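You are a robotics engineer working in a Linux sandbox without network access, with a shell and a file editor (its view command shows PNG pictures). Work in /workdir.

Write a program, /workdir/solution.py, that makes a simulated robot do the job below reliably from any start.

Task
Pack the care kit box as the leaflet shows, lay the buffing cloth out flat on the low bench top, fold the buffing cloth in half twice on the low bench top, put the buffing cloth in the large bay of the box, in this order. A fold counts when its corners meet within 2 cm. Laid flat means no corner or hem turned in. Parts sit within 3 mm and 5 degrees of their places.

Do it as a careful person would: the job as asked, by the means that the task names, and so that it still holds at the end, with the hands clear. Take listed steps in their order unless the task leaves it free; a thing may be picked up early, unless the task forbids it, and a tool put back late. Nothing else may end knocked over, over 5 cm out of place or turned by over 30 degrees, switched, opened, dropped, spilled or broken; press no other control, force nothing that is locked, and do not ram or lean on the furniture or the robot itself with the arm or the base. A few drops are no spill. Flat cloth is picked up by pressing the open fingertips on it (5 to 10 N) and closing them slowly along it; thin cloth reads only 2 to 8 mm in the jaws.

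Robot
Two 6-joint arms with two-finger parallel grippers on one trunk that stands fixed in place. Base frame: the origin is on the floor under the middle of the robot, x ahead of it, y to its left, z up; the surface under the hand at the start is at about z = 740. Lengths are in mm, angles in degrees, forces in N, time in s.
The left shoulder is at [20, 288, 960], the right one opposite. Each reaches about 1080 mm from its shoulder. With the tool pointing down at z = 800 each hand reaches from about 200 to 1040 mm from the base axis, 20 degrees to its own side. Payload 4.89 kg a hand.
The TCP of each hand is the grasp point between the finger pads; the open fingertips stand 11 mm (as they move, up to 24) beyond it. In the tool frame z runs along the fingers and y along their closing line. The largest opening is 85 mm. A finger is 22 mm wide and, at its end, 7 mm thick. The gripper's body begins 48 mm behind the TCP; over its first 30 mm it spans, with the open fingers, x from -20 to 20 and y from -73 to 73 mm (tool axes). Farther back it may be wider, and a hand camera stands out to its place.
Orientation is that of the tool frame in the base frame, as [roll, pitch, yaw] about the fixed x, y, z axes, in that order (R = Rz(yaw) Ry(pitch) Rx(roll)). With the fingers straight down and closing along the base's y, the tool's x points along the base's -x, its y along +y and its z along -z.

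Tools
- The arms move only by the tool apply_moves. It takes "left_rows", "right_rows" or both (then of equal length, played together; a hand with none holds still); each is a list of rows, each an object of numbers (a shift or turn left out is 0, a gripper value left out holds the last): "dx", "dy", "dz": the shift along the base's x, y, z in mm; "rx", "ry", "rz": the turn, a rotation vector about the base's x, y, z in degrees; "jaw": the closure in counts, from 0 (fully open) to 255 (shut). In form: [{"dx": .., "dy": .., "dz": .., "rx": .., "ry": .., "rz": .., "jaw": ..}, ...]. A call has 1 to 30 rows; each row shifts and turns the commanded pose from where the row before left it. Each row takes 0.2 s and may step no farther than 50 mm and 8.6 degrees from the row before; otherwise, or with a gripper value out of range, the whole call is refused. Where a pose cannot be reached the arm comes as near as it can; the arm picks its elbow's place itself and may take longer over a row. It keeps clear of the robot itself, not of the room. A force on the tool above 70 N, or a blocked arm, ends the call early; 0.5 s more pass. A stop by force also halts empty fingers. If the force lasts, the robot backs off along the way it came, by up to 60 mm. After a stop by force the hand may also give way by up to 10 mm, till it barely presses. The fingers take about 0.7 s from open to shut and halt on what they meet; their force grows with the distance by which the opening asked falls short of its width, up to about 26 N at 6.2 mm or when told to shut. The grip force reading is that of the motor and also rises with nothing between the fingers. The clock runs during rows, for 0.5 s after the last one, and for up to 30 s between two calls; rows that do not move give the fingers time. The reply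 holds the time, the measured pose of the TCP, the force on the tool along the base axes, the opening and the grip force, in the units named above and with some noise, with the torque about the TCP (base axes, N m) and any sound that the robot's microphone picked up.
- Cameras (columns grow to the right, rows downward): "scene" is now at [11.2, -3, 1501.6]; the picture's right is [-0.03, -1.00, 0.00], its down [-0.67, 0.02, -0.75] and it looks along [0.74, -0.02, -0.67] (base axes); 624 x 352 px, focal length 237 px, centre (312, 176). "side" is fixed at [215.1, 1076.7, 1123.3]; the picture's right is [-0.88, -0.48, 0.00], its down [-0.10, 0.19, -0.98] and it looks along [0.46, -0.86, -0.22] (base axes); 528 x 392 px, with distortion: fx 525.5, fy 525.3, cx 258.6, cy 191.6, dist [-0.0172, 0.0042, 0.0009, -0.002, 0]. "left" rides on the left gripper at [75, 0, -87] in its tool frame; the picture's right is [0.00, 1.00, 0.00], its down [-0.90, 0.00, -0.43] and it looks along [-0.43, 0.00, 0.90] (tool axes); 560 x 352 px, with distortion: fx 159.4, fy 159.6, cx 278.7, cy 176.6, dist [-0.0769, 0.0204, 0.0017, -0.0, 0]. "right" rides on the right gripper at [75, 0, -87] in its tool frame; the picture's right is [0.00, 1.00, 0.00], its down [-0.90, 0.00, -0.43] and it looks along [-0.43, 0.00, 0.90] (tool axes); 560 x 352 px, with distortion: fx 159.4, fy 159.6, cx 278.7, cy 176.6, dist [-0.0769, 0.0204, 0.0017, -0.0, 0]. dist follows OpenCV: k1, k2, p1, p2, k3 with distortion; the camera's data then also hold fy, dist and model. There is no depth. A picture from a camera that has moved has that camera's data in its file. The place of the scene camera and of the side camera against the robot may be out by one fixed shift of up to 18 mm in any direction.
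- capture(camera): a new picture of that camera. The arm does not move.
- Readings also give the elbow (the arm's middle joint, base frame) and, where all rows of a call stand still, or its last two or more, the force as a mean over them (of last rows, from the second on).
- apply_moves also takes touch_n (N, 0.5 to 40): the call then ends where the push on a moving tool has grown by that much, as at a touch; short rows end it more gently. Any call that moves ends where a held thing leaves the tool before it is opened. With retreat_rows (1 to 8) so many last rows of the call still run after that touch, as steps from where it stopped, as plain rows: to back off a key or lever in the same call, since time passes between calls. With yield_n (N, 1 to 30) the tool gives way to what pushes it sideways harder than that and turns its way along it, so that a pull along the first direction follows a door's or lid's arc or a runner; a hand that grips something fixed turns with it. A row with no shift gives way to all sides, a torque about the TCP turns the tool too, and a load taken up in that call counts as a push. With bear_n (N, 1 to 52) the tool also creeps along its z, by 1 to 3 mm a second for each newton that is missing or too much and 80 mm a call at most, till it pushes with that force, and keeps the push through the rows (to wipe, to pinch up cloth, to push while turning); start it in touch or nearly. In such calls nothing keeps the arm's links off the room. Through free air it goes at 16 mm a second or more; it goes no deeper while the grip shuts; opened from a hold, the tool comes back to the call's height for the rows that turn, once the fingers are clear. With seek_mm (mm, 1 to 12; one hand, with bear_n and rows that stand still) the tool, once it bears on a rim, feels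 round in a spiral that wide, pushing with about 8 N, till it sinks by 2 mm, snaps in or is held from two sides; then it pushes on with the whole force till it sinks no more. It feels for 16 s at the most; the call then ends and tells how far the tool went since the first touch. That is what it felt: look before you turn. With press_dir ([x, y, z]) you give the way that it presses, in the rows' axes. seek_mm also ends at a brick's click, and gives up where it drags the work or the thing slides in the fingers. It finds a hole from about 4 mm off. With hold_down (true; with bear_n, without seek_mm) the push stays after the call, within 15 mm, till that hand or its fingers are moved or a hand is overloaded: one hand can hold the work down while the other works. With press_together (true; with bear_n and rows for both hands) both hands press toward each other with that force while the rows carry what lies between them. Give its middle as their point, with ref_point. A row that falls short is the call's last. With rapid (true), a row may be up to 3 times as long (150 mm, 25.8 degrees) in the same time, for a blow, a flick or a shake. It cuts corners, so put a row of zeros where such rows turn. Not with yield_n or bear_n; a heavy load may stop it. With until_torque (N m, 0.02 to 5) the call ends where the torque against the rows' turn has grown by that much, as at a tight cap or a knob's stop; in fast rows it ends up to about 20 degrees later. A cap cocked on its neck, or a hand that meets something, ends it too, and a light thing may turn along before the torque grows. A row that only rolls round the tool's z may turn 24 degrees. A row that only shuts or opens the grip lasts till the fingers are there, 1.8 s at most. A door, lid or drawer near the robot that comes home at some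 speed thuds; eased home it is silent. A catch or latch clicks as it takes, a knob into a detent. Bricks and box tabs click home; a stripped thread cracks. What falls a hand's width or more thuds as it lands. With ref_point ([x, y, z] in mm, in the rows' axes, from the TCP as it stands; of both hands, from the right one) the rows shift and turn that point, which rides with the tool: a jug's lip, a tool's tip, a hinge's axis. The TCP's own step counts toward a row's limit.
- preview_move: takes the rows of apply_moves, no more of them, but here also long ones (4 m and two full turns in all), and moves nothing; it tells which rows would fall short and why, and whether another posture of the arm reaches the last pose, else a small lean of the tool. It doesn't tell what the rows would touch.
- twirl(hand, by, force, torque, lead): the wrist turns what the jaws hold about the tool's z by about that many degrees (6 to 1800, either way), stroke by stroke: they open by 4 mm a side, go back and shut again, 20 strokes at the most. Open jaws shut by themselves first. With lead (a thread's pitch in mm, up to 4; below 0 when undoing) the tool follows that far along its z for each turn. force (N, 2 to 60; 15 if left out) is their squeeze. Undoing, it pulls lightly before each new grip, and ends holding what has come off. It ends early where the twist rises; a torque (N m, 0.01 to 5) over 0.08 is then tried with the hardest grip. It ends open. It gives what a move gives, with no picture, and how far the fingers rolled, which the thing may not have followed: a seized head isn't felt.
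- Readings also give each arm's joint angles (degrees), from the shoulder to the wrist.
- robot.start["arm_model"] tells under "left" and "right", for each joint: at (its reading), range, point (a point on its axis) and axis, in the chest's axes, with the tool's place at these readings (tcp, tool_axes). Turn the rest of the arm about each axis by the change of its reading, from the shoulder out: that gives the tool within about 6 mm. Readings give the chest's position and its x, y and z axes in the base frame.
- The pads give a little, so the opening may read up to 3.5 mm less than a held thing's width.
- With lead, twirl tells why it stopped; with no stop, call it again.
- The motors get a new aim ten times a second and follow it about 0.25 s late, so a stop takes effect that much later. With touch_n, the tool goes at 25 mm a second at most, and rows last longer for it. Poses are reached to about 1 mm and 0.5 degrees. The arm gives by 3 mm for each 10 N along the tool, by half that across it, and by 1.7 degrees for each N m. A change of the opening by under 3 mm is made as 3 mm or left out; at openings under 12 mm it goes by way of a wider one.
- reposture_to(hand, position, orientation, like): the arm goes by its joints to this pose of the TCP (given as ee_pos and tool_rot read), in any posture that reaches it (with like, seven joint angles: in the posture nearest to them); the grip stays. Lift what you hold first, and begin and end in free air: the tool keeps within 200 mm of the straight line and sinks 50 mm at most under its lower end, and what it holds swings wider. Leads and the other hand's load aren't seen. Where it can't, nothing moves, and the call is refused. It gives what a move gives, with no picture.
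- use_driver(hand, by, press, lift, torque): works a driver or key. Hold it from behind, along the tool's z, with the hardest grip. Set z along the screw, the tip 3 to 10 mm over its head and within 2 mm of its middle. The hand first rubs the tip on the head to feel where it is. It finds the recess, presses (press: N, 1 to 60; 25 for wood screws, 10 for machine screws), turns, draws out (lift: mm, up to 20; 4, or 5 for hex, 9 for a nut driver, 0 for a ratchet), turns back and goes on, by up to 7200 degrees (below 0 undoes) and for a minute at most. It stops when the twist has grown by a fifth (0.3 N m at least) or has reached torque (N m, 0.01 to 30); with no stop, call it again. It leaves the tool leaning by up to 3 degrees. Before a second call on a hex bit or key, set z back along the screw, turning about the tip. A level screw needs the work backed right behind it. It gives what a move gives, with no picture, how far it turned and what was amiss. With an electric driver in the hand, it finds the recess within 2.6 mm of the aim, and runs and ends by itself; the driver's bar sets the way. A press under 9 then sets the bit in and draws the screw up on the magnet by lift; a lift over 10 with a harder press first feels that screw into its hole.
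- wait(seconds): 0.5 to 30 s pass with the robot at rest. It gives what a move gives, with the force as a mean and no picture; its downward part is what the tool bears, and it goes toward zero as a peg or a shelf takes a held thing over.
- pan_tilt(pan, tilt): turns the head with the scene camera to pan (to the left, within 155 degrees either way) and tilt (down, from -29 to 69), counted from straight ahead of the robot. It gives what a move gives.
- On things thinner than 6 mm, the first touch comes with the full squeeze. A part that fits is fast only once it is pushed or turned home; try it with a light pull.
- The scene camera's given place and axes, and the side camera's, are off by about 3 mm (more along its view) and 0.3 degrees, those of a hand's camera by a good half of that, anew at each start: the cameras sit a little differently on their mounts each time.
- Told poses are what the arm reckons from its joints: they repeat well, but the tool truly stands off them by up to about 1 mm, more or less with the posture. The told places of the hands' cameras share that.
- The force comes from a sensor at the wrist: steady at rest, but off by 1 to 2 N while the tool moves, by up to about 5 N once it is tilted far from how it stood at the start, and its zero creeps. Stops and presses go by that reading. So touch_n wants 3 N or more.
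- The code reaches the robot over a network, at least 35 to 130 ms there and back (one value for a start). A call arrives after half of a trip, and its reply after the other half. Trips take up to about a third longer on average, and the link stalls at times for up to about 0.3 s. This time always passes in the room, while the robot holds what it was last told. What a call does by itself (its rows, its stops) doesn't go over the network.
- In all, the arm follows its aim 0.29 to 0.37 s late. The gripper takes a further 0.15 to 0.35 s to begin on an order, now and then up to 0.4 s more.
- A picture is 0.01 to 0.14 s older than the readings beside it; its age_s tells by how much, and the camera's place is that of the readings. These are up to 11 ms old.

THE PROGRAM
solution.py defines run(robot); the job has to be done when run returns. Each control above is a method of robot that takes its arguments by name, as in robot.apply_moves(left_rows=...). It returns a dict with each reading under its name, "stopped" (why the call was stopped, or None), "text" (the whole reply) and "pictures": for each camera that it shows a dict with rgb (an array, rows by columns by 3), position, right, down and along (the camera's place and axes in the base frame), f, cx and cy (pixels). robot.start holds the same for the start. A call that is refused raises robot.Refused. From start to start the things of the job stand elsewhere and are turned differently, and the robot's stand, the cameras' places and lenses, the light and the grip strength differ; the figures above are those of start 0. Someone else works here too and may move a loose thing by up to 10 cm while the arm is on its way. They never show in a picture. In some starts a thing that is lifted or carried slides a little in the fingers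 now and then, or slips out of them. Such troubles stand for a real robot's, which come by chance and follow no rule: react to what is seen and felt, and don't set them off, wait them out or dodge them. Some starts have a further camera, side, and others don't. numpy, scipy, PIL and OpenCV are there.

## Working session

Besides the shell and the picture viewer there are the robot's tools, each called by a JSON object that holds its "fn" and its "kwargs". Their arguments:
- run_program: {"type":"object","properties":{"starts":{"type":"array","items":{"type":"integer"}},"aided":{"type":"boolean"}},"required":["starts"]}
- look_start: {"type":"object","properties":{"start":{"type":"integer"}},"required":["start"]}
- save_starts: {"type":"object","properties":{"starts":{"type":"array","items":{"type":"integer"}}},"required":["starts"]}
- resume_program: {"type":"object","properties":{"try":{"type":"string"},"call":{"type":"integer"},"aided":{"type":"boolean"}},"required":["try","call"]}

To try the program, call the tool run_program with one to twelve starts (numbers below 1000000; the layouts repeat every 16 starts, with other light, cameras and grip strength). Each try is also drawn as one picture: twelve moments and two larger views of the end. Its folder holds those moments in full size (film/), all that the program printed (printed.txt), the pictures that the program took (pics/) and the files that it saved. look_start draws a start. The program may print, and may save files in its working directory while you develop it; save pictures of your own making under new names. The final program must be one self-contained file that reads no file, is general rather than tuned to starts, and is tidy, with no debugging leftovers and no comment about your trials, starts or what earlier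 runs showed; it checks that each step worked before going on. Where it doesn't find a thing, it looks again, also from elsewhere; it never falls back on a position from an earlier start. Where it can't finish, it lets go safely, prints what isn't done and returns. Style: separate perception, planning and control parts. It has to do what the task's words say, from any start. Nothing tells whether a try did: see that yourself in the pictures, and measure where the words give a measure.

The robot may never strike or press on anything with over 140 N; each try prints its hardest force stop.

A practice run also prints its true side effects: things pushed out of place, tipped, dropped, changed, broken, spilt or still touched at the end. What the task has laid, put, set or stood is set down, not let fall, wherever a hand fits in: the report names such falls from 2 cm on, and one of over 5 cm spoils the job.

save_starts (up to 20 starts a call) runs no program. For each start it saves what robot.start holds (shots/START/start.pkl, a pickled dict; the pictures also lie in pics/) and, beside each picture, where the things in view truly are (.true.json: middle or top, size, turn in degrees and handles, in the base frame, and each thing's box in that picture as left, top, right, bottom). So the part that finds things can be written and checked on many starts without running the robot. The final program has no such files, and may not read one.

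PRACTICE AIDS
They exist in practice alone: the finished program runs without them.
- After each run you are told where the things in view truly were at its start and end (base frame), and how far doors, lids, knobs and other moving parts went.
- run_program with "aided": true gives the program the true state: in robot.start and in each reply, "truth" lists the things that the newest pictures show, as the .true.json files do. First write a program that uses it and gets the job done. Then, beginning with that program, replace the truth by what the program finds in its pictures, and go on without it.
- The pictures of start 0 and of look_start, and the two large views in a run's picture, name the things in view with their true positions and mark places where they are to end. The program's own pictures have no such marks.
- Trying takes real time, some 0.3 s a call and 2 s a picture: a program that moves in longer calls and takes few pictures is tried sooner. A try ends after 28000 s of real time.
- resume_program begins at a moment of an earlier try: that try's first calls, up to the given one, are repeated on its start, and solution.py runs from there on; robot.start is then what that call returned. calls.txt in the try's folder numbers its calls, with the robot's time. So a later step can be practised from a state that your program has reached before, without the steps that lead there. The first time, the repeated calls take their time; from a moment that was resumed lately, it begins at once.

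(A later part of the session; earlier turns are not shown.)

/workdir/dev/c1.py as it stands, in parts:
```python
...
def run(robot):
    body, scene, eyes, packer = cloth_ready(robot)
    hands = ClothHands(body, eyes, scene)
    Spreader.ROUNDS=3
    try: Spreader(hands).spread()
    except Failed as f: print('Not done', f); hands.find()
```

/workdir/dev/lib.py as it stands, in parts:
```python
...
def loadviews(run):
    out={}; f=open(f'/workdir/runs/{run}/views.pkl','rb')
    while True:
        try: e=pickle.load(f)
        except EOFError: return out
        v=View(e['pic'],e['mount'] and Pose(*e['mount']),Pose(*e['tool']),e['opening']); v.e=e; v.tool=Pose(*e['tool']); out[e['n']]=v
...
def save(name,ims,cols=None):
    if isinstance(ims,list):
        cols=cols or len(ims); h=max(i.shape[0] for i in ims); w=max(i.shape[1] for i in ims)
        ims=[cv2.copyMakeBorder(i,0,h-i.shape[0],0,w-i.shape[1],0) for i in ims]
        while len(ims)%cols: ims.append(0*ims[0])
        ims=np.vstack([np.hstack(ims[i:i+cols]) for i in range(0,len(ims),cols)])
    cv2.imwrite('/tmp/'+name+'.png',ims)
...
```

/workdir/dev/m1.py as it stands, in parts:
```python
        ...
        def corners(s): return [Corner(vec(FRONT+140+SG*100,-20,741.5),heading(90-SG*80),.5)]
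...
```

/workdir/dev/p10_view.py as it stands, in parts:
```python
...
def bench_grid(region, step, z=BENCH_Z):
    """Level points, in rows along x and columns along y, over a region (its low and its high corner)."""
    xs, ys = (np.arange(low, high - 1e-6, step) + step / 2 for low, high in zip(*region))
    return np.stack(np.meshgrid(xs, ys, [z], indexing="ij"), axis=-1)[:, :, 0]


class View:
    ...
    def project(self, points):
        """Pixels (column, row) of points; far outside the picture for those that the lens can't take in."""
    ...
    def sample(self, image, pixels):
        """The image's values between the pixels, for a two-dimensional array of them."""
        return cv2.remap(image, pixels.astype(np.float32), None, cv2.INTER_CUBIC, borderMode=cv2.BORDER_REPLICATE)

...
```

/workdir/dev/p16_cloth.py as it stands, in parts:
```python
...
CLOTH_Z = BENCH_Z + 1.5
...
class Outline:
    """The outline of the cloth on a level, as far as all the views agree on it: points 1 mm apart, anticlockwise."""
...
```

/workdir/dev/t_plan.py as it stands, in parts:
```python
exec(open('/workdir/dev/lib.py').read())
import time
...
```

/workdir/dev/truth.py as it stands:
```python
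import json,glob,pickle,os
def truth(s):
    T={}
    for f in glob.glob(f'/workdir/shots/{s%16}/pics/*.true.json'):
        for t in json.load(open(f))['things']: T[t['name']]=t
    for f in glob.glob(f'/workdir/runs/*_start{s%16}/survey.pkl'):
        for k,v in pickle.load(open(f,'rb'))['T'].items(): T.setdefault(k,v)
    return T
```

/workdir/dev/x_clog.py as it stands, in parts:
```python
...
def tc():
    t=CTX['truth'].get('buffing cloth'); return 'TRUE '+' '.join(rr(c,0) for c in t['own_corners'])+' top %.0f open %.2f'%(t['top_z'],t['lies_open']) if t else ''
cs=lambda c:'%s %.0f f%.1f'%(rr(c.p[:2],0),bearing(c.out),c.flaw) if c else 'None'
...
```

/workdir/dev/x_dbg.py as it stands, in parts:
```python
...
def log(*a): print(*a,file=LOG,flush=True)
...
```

```bash
cd /workdir; cat > dev/cbrief.sh <<'E'
#!/bin/bash
grep -E '^(find|pinch|draw_to|grip_hem|slide |drop|trail|turn_over|open_out|lay|spread|fold|stow|!!|Traceback)|left the tool' runs/$1/log.txt | sed -E 's/ \([0-9.]+s\)$//; s/ TRUE.*open/ T/' | cut -c1-${2:-150}
E
chmod +x dev/cbrief.sh; for s in 0 7 11 15; do echo == $s; dev/cbrief.sh 032_start$s; done
cat > dev/cshow.py <<'E'
# cshow.py out cols run[:from[:to]] ... : top views of the cloth pictures taken from high up
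exec(open('/workdir/dev/lib.py').read())
def show(v,reg,k=2.2,lab=''):
    O=Outline([v],reg); C=O.corners()
    G=bench_grid(reg,k,CLOTH_Z)[::-1,::-1]
    im=np.ascontiguousarray(v.sample(v.rgb,v.project(G))[...,::-1]).clip(0,255).astype('u1')
    px=lambda p:(int((G[0,0,1]-p[1])/k+.5),int((G[0,0,0]-p[0])/k+.5))
    for c in C:
        if c.flaw<3: cv2.putText(im,'%.1f'%c.flaw,px(c.p+25*c.out+20*Y-5*X),0,.35,(200,0,0),1)
    t=v.e['truth'].get('buffing cloth')
    if t:
        for i,c in enumerate(t['own_corners']): cv2.circle(im,px(c),2,(0,0,255),-1)
    cv2.putText(im,lab,(2,12),0,.4,(0,0,0),1); return im
if __name__=='__main__':
  ims=[]
  for a in sys.argv[3:]:
    r,*rg=a.split(':'); V=loadviews(r); lo=int(rg[0]) if rg else 0; hi=int(rg[1]) if len(rg)>1 else 9999; last=-9
    for n,v in V.items():
        if lo<=n<=hi and v.camera.p[2]>1020 and v.camera.p[1]<60 and v.e['places'].get('box',[[0,0]])[0][1]>250:
            if n-last>3: f=v.e['front']; ims.append(show(v,((f-30,-370),(f+430,210)),lab='%s %d %s'%(r[9:],n,v.e['hand'][0])))
            last=n
  save(sys.argv[1],ims,int(sys.argv[2]))
E
python3 dev/cshow.py a 6 032_start0 032_start7 032_start11 032_start15
```

```text
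== 0
find open 0.26 uneven 83.2 [938 -122] 78 f0.3 | [831 -275] -130 f0.7 | [745 -163] 113 f1.6 | [707 -208] -180 f1.8 | [750 -141] 103 f3.7 T 0.27
pinch right [938 -122] 78 f0.3 yaw 123 lean 0 o2.6/3 T 0.26
trail yaw -45
trail yaw 270
!! pinch FAILED the cloth is not in the fingers
!! open_out FAILED the cloth is not in the fingers
drop 
find open 0.29 uneven 94.8 [822 50] 51 f0.4 | [684 -95] -168 f0.8 | [729 37] 132 f1.2 | [815 -181] -13 f1.3 | [825 -60] -24 f2.6 T 0.30
pinch right [822 50] 51 f0.4 yaw -129 lean 0 o2.9/3 T 0.29
trail yaw -270
trail yaw 45
trail yaw -225
trail yaw 0
!! trail FAILED the cloth is out of reach
!! open_out FAILED the cloth is out of reach
drop 
find open 0.16 uneven 113.8 [861 7] 27 f0.9 | [723 22] 131 f1.2 | [801 -110] -44 f1.9 | [778 -128] -89 f2.2 T 0.17
pinch right [861 7] 27 f0.9 yaw 72 lean 0 o4.5/2 T 0.16
trail yaw -45
trail yaw -90
trail yaw 0
trail yaw 225
trail yaw 45
trail yaw 135
open_out t=441
!! spread FAILED the cloth is not laid out flat (the cloth is out of reach)
find open 0.24 uneven 93.3 [748 -384] -90 f0.9 | [768 -130] 99 f1.0 T 0.23
== 7
find open 0.17 uneven 104.7 [888 -138] 84 f0.4 | [947 -207] -13 f1.2 | [677 -229] -159 f1.4 | [701 -170] 119 f3.2 T 0.19
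pinch right [888 -138] 84 f0.4 yaw -96 lean 0 o2.2/36 T 0.19
trail yaw -270
pinch left [783 1] 58 f0.5 yaw 13 lean 0 o1.9/37 T 0.27
lay apart 283
open_out t=166
find open 0.55 uneven 79.0 [669 -64] 179 f0.3 | [905 117] 62 f1.2 | [888 -214] -58 f1.8 | [822 -214] -138 f1.9 T 0.54
!! pinch FAILED the cloth is not in the fingers
!! open_out FAILED the cloth is not in the fingers
drop 
find open 0.53 uneven 83.6 [883 118] 73 f0.7 | [817 -214] -139 f1.5 | [888 -214] -52 f2.0 | [692 -91] -152 f2.2 T 0.52
pinch right [883 118] 73 f0.7 yaw -107 lean 20 o1.9/37 T 0.51
trail yaw -270
trail yaw 45
trail yaw -225
trail yaw 0
pinch left [809 -22] 59 f1.7 yaw 14 lean 0 o1.9/36 T 0.27
lay apart 243
open_out t=314
!! spread FAILED the cloth is not laid out flat (the cloth is not in the fingers)
find open 0.71 uneven 56.1 [674 -146] -147 f0.3 | [729 143] 120 f0.4 | [893 95] 35 f1.6 | [912 -197] -81 f2.1 T 0.70
== 11
find open 0.21 uneven 89.4 [959 -240] -11 f0.7 | [797 -182] 144 f1.5 | [923 -173] 65 f1.5 | [684 -269] -171 f1.7 | [726 -222] 111 f2.5 T 0.23
!! pinch FAILED the cloth is not in the fingers
!! open_out FAILED the cloth is not in the fingers
drop 
find open 0.21 uneven 92.3 [799 -180] 147 f0.9 | [959 -243] -29 f1.3 | [727 -229] 113 f1.4 | [686 -278] -167 f2.4 | [731 -208] 103 f3.1 T 0.24
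pinch right [799 -180] 147 f0.9 yaw -33 lean 0 o2.9/23 T 0.22
trail yaw 90
pinch left [777 0] 93 f0.9 yaw 48 lean 0 o2.3/23 T 0.29
lay apart 294
open_out t=198
find open 0.39 uneven 83.6 [731 -16] 167 f0.2 | [908 96] 36 f2.1 | [896 -220] -85 f2.4 | [883 116] 95 f3.6 T 0.40
pinch right [731 -16] 167 f0.2 yaw -13 lean 0 o2.0/23 T 0.37
trail yaw 90
trail yaw 45
trail yaw 135
trail yaw 0
!! trail FAILED the cloth is out of reach
!! open_out FAILED the cloth is out of reach
drop 
!! spread FAILED the cloth is not laid out flat (the cloth is out of reach)
find open 0.15 uneven 101.8 [778 38] 84 f0.4 | [795 -121] -85 f1.1 | [850 -47] 18 f1.6 T 0.16
== 15
find open 0.28 uneven 133.4 [1027 -60] 70 f0.2 | [783 -146] -176 f1.4 | [827 -106] 106 f2.3 | [897 -209] -137 f2.5 | [834 -84] 97 f3.2 T 0.28
pinch right [1027 -60] 70 f0.2 yaw -132 lean 30 o1.9/45 T 0.27
trail yaw -292
trail yaw 23
pinch left [908 -14] 10 f0.6 yaw -35 lean 10 o3.1/12 T 0.32
lay apart 280
open_out t=194
find open 0.47 uneven 84.0 [763 -43] -174 f0.4 | [908 146] 94 f2.5 T 0.47
pinch right [763 -43] -174 f0.4 yaw 6 lean 0 o1.9/8 T 0.44
trail yaw 90
trail yaw 45
trail yaw 135
pinch left [905 -85] 21 f0.3 yaw -24 lean 20 o1.6/44 T 0.31
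lay apart 219
open_out t=306
find open 0.79 uneven 25.5 [679 72] 138 f0.5 | [963 81] 42 f0.5 | [965 -179] -44 f2.2 T 0.77
pinch right [679 72] 138 f0.5 yaw -42 lean 0 o1.6/45 T 0.78
trail yaw 90
trail yaw 45
pinch left [897 -12] 12 f1.4 yaw -33 lean 10 o2.5/17 T 0.49
lay apart 270
open_out t=406
!! spread FAILED the cloth is not laid out flat (None)
find open 0.75 uneven 57.1 [714 -89] -159 f0.4 | [967 -213] -63 f0.4 | [842 171] 102 f1.1 | [971 96] 43 f1.6 T 0.72
```

View /tmp/a.png

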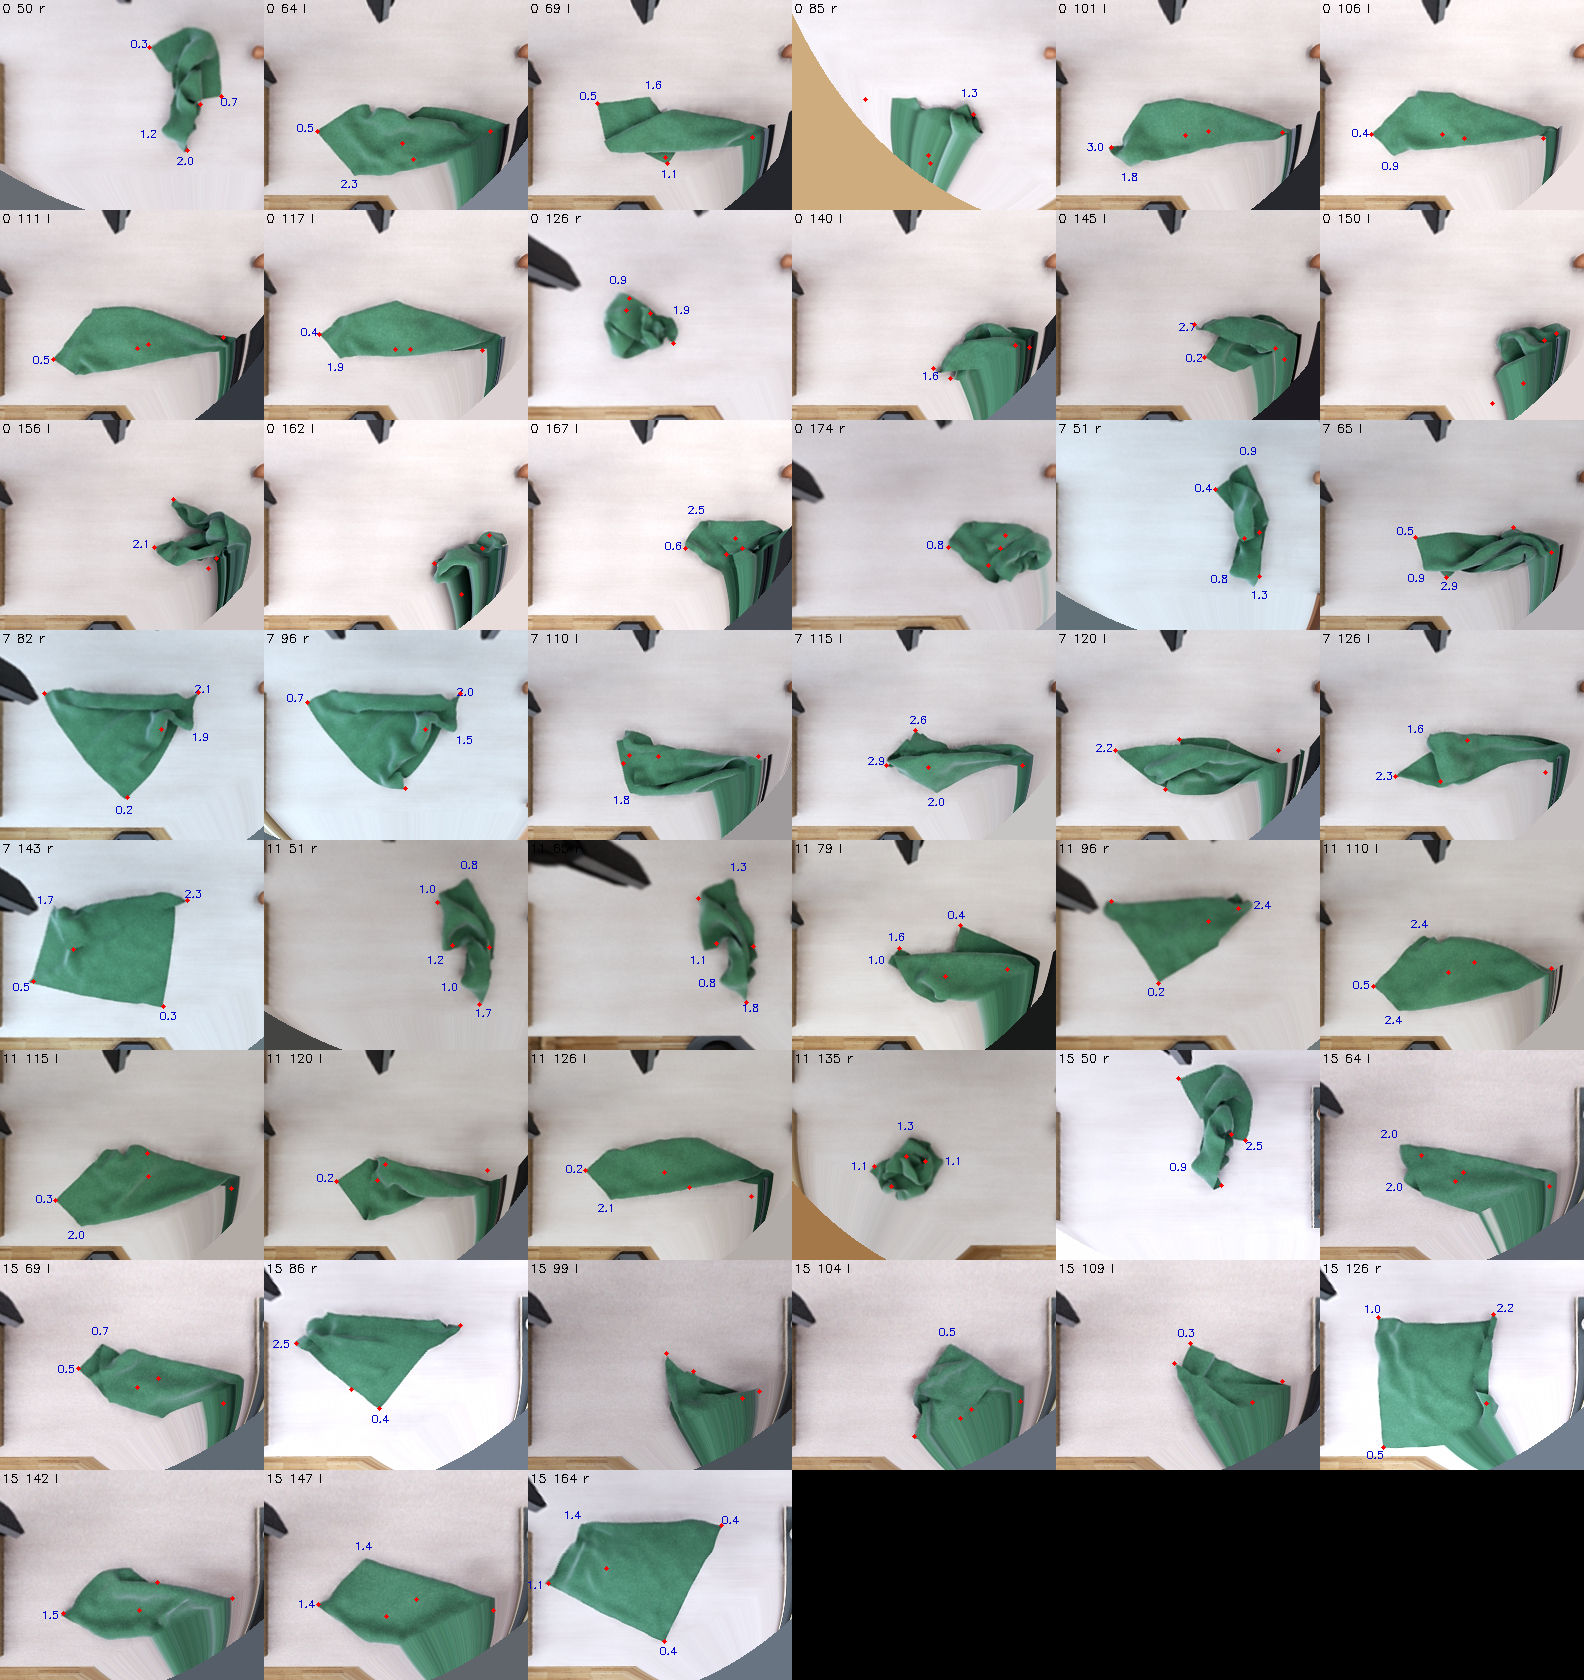

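```bash
cd /workdir; grep -B7 '^!! pinch' runs/032_start7/log.txt | cut -c1-190; echo; grep -B4 '^!! pinch' runs/032_start11/log.txt | cut -c1-190; echo;  grep -h bear_n runs/032_start*/log.txt | cut -c1-110 | grep -v ' o[34][0-9]' ; grep -B3 -A1 "bear_n': 6" runs/032_start0/log.txt | cut -c1-150 | head -12; grep -B8 '^lay' runs/032_start7/log.txt | cut -c1-200 | tail -9
```

```text
   . 85 178.2 r[668.9 -64.4 899.6] o85.1/0 F[0.5 -0.4 0.4]  
   . 86 179.5 r[700.8 -64.6 829.6] o85.1/0 F[-0.4 -0.5 0.2]  
   view 87 right [625 -64 917]
   . 88 181.3 r[701.8 -64.3 785.7] o41.1/0 F[0.6 -0.8 -0.4]  
   . 89 183.2 r[702.1 -64.2 763.8] o41.1/0 F[-0.2 -0.6 1.6] T[0.07 0.02 0.01] {'touch_n': 4} stopped in row 1 (right hand): the force on the tool changed by as much as was asked; the 
   . 90 186.5 r[702.5 -64.2 765.6] o0.4/36 F[0.3 -0.6 6.5] {'bear_n': 6, 'press_dir': [0, 0, -1]} 
   . 91 187.8 r[702.2 -64.2 783.5] o0.4/37 F[0.4 -0.2 -0.4]  
!! pinch FAILED the cloth is not in the fingers

   . 57 102.2 r[922.8 -233.0 786.1] o41.2/0 F[0.1 0.2 0.0]  
   . 58 103.8 r[923.3 -232.6 773.2] o41.2/0 F[0.1 0.0 -0.7] T[-0.03 0.02 -0.02] {'touch_n': 4} stopped in row 1 (right hand): the force on the tool changed by as much as was asked; the 
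   . 59 111.7 r[923.4 -232.9 765.5] o0.0/19 F[-0.4 0.6 4.8] {'bear_n': 6, 'press_dir': [0, 0, -1]} 
   . 60 113.0 r[923.2 -233.0 781.5] o0.0/18 F[0.2 0.2 -0.5]  
!! pinch FAILED the cloth is not in the fingers

   . 58 108.9 r[923.9 -146.6 764.8] o2.6/4 F[-0.9 0.4 6.2] {'bear_n': 6, 'press_dir': [0, 0, -1]} 
   . 75 156.8 l[799.2 -55.4 766.3] o0.0/20 F[-1.2 -0.2 6.0] {'bear_n': 6, 'press_dir': [0, 0, -1]} 
   . 95 194.6 r[803.7 25.0 764.9] o2.9/4 F[-1.1 0.0 6.1] {'bear_n': 6, 'press_dir': [0, 0, -1]} 
   . 134 318.2 r[832.1 2.0 767.9] o6.4/8 F[-1.0 -0.3 6.2] {'bear_n': 6, 'press_dir': [0, 0, -1]} 
   . 59 111.7 r[923.4 -232.9 765.5] o0.0/19 F[-0.4 0.6 4.8] {'bear_n': 6, 'press_dir': [0, 0, -1]} 
   . 73 139.6 r[830.6 -196.7 765.6] o4.4/2 F[-0.3 1.6 6.2] {'bear_n': 6, 'press_dir': [0, 0, -1]} 
   . 85 171.9 l[794.0 -19.7 765.8] o4.8/4 F[-0.3 0.5 6.0] {'bear_n': 6, 'press_dir': [0, 0, -1]} 
   . 104 218.5 r[761.7 -22.0 765.2] o2.0/23 F[-0.5 -0.4 6.5] {'bear_n': 6, 'press_dir': [0, 0, -1]} 
   . 58 116.4 r[1015.0 -100.0 766.1] o2.8/5 F[-0.2 -0.1 6.2] {'bear_n': 6, 'press_dir': [0, 0, -1]} 
   . 75 171.7 l[885.0 -32.0 766.6] o3.1/12 F[-0.1 0.0 6.1] {'bear_n': 6, 'press_dir': [0, 0, -1]} 
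   . 94 220.0 r[796.5 -37.9 764.9] o1.9/8 F[0.8 -0.6 6.1] {'bear_n': 6, 'press_dir': [0, 0, -1]} 
   . 115 286.4 l[874.7 -100.3 766.3] o1.6/44 F[0.0 0.4 6.2] {'bear_n': 6, 'press_dir': [0, 0, -1]} 
   . 136 330.6 r[704.6 50.5 764.4] o1.6/45 F[0.2 -0.7 6.4] {'bear_n': 6, 'press_dir': [0, 0, -1]} 
   . 153 383.6 l[870.0 -25.5 766.1] o2.5/18 F[-0.5 0.2 6.0] {'bear_n': 6, 'press_dir': [0, 0, -1]} 
   . 59 105.8 r[886.3 -170.7 766.0] o4.1/4 F[0.2 -0.6 6.0] {'bear_n': 6, 'press_dir': [0, 0, -1]} 
   . 71 143.9 l[777.3 -27.3 765.4] o2.2/4 F[0.1 -1.9 6.1] {'bear_n': 6, 'press_dir': [0, 0, -1]} 
   . 90 186.5 r[702.5 -64.2 765.6] o0.4/36 F[0.3 -0.6 6.5] {'bear_n': 6, 'press_dir': [0, 0, -1]} 
   . 104 207.6 r[872.5 77.6 767.2] o1.9/37 F[-0.8 0.4 6.2] {'bear_n': 6, 'press_dir': [0, 0, -1]} 
   . 132 291.6 l[810.8 -50.0 765.4] o1.9/37 F[0.3 -1.6 6.4] {'bear_n': 6, 'press_dir': [0, 0, -1]} 
   view 55 right [964 -209 916]
   . 56 99.4 r[923.0 -146.7 786.0] o40.6/0 F[-0.3 -0.1 -0.2]  
   . 57 101.4 r[923.4 -146.5 763.2] o40.6/0 F[-0.3 -0.3 2.2] T[0.01 -0.02 0.00] {'touch_n': 4} stopped in row 2 (right hand): the force on the tool ch
   . 58 108.9 r[923.9 -146.6 764.8] o2.6/4 F[-0.9 0.4 6.2] {'bear_n': 6, 'press_dir': [0, 0, -1]} 
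   . 59 110.3 r[923.6 -146.5 781.3] o2.6/3 F[0.1 -0.1 -0.4]  
--
   view 72 left [772 16 919]
   . 73 151.6 l[799.3 -54.9 786.3] o40.6/0 F[-0.3 0.4 0.5]  
   . 74 153.5 l[799.8 -54.8 765.3] o41.3/0 F[-0.1 -0.4 1.7] T[0.00 -0.02 0.01] {'touch_n': 4} stopped in row 1 (left hand): the force on the tool chan
   . 75 156.8 l[799.2 -55.4 766.3] o0.0/20 F[-1.2 -0.2 6.0] {'bear_n': 6, 'press_dir': [0, 0, -1]} 
   . 76 158.2 l[799.8 -54.5 782.7] o0.0/21 F[-0.2 -0.3 -0.2]  
--
   . 130 286.4 l[810.5 -50.4 785.8] o41.1/0 F[1.0 -1.8 1.1]  
   . 131 288.3 l[811.0 -50.8 764.3] o40.3/0 F[0.4 -1.8 2.0] T[0.24 0.07 0.00] {'touch_n': 4} stopped in row 1 (left hand): the force on the tool changed by as much as was asked; the c
   . 132 291.6 l[810.8 -50.0 765.4] o1.9/37 F[0.3 -1.6 6.4] {'bear_n': 6, 'press_dir': [0, 0, -1]} 
   . 133 292.9 l[810.8 -49.9 783.2] o1.9/36 F[0.2 -1.1 0.4]  
pinch left [809 -22] 59 f1.7 yaw 14 lean 0 o1.9/36 TRUE [728 -285 790] [795 -110 741] [716 45 752] [720 -46 759] top 807 open 0.27 (0.1s)
   . 134 298.2 l[669.8 47.5 1068.9] o1.9/37 F[0.6 -1.4 0.5] r[670.2 -156.2 1070.2] o1.9/37 F[-0.3 0.0 -0.4]  
   . 135 300.5 l[669.3 70.7 1068.9] o1.9/37 F[0.3 -4.0 0.9] T[0.17 0.03 0.09] r[670.1 -179.4 1070.3] o1.9/37 F[0.0 2.6 -0.2] T[0.03 0.01 -0.06] {'touch_n': 3} stopped in row 9 (right hand): the force 
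   . 136 305.8 l[891.9 67.4 776.9] o1.9/37 F[0.0 -2.6 1.4] r[892.8 -176.0 776.2] o1.9/37 F[-0.2 1.2 0.4]  
lay apart 243 (0.1s)
```

```bash
cd /workdir; for r in 017 018 019 020 021 022; do echo == $r; grep -E 'CLOTH|GAPS| t ' runs/${r}_start0/printed.txt | sed -E 's/ open [0-9.]+ \{.*//; s/wall.*//' | cut -c1-140; done
```

```text
== 017
 CLOTH [[595, 69, 736], [879, 63, 741], [892, -218, 741], [597, -224, 738]] top 751.0
 t 111.0 left [587.9, 50.8, 745.8] [105.1, -0.5, 90.1] F [-8.28 -3.27  2.69] open 2.9 26.1  
 t 111.0 right [587.3, -207.3, 745.3] [-104.5, 0.3, -89.9] F [-9.28 -4.83  0.42] open 1.9 25.4  
 CLOTH [[592, 69, 745], [879, 64, 741], [889, -220, 741], [594, -224, 744]] top 750.0
 CLOTH [[714, 68, 866], [879, 64, 741], [889, -220, 741], [723, -223, 864]] top 869.0
 CLOTH [[866, 68, 770], [888, 63, 741], [906, -222, 741], [880, -222, 767]] top 772.0
 CLOTH [[891, 70, 750], [887, 66, 741], [906, -222, 741], [904, -217, 757]] top 757.0
 CLOTH [[891, 70, 750], [887, 66, 741], [905, -222, 741], [908, -220, 747]] top 750.0
GAPS [11, 7]
== 018
 CLOTH [[891, 70, 750], [887, 66, 741], [905, -222, 741], [908, -220, 747]] top 750.0
 t 130.0 right [821.6, -52.8, 752.0] [-180.0, -0.1, -176.6] F [-0.2  0.3  1.7] open 85.1 0.1 STOP 
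 t 134.0 right [713.8, -79.7, 751.6] [-179.9, 0.1, -90.3] F [2.1 0.3 6.1] open 85.8 0.5  
 CLOTH [[595, -2, 746], [603, -8, 734], [892, -16, 741], [890, -13, 746]] top 747.0
 t 149.2 right [586.0, 64.5, 745.2] [-105.2, 0.0, -90.1] F [-4.27 -4.83 -0.78] open 0.0 18.4  
 CLOTH [[595, -2, 746], [603, -8, 734], [892, -16, 741], [890, -13, 746]] top 747.0
 CLOTH [[595, -2, 746], [603, -8, 734], [892, -16, 741], [890, -13, 746]] top 747.0
 CLOTH [[595, -2, 746], [603, -8, 734], [892, -16, 741], [890, -13, 746]] top 747.0
 CLOTH [[595, -2, 746], [603, -8, 734], [892, -16, 741], [890, -13, 746]] top 747.0
 CLOTH [[595, -2, 746], [603, -8, 734], [892, -16, 741], [890, -13, 746]] top 747.0
GAPS [16, 297, 295, 289, 287, 6]
== 019
 CLOTH [[595, -2, 746], [603, -8, 734], [892, -16, 741], [890, -13, 746]] top 747.0
 t 149.3 right [587.2, -75.4, 745.8] [-104.5, 0.0, -89.9] F [-3.11 -4.54  0.41] open 2.9 25.6  
 CLOTH [[594, -1, 747], [602, -9, 733], [891, -16, 741], [889, -13, 746]] top 749.0
 CLOTH [[686, -29, 846], [688, -52, 835], [891, -16, 741], [889, -13, 746]] top 880.0
 CLOTH [[901, -17, 764], [853, -23, 758], [891, -16, 741], [890, -13, 746]] top 777.0
 CLOTH [[908, -13, 741], [898, -20, 753], [891, -16, 741], [890, -13, 741]] top 756.0
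 CLOTH [[908, -13, 741], [898, -20, 753], [891, -16, 741], [890, -13, 741]] top 756.0
GAPS [17, 17, 18, 14, 16, 3]
== 020
 CLOTH [[595, -2, 746], [603, -8, 734], [892, -16, 741], [890, -13, 746]] top 747.0
 t 150.2 right [587.2, -42.0, 746.2] [-104.9, 0.5, -89.9] F [-4.01 -4.45  1.22] open 2.9 25.4  
 CLOTH [[721, -6, 873], [718, -16, 859], [891, -16, 741], [889, -13, 746]] top 875.0
 CLOTH [[879, -13, 770], [861, -23, 763], [891, -16, 741], [890, -13, 745]] top 775.0
 CLOTH [[903, -14, 741], [894, -21, 753], [891, -16, 741], [890, -13, 742]] top 759.0
GAPS [17, 12, 13, 13, 14, 3]
 CLOTH [[595, 81, 739], [601, 72, 752], [597, 70, 739], [594, 69, 741]] top 760.0
GAPS [17, 11, 12, 14, 13, 4]
 t 188.7 left [587.9, 28.2, 747.1] [104.6, -0.1, 90.0] F [-0.1  -4.16  6.53] open 3.5 25.9  
 CLOTH [[732, 78, 945], [746, 61, 936], [703, 59, 940], [718, 67, 946]] top 948.0
 CLOTH [[907, 330, 778], [904, 292, 764], [871, 325, 772], [891, 324, 779]] top 785.0
 CLOTH [[923, 326, 753], [907, 284, 746], [915, 316, 767], [921, 312, 756]] top 781.0
GAPS [45, 19, 14, 39, 33, 13]
== 021
 CLOTH [[903, -14, 741], [894, -21, 753], [891, -16, 741], [890, -13, 742]] top 759.0
 CLOTH [[751, 72, 741], [742, 65, 753], [740, 70, 741], [739, 73, 742]] top 759.0
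GAPS [17, 11, 12, 13, 14, 3]
 t 188.4 left [587.6, 0.5, 747.3] [104.9, 0.1, 89.8] F [ 0.42 -4.3   4.46] open 3.5 25.7  
 CLOTH [[687, 54, 781], [705, 61, 800], [664, 50, 789], [682, 59, 786]] top 937.0
 CLOTH [[907, 305, 786], [929, 308, 803], [884, 306, 794], [904, 312, 791]] top 942.0
 CLOTH [[916, 316, 747], [909, 313, 765], [877, 333, 747], [907, 318, 750]] top 777.0
 t 200.8 left [760.1, 294.2, 782.1] [159.9, 0.2, 72.8] F [ 1.2 -1.   1.4] open 3.2 25.9  
 CLOTH [[918, 315, 747], [912, 313, 761], [877, 333, 747], [908, 318, 748]] top 766.0
GAPS [15, 45, 10, 43, 14, 34]
== 022
 CLOTH [[979, 283, 759], [1007, 285, 773], [961, 284, 764], [976, 289, 761]] top 911.0
 CLOTH [[998, 288, 759], [989, 284, 770], [966, 311, 741], [991, 295, 759]] top 836.0
 CLOTH [[937, 312, 785], [902, 320, 752], [934, 324, 766], [934, 319, 776]] top 799.0
 CLOTH [[917, 317, 748], [863, 330, 751], [906, 330, 747], [911, 323, 748]] top 779.0
 t 204.9 left [761.0, 294.9, 782.6] [160.1, 0.1, 73.2] F [ 0.6 -1.8  1.4] open 3.2 25.9  
 CLOTH [[917, 317, 748], [862, 330, 751], [906, 330, 747], [910, 323, 748]] top 779.0
GAPS [57, 17, 9, 44, 49, 8]
```

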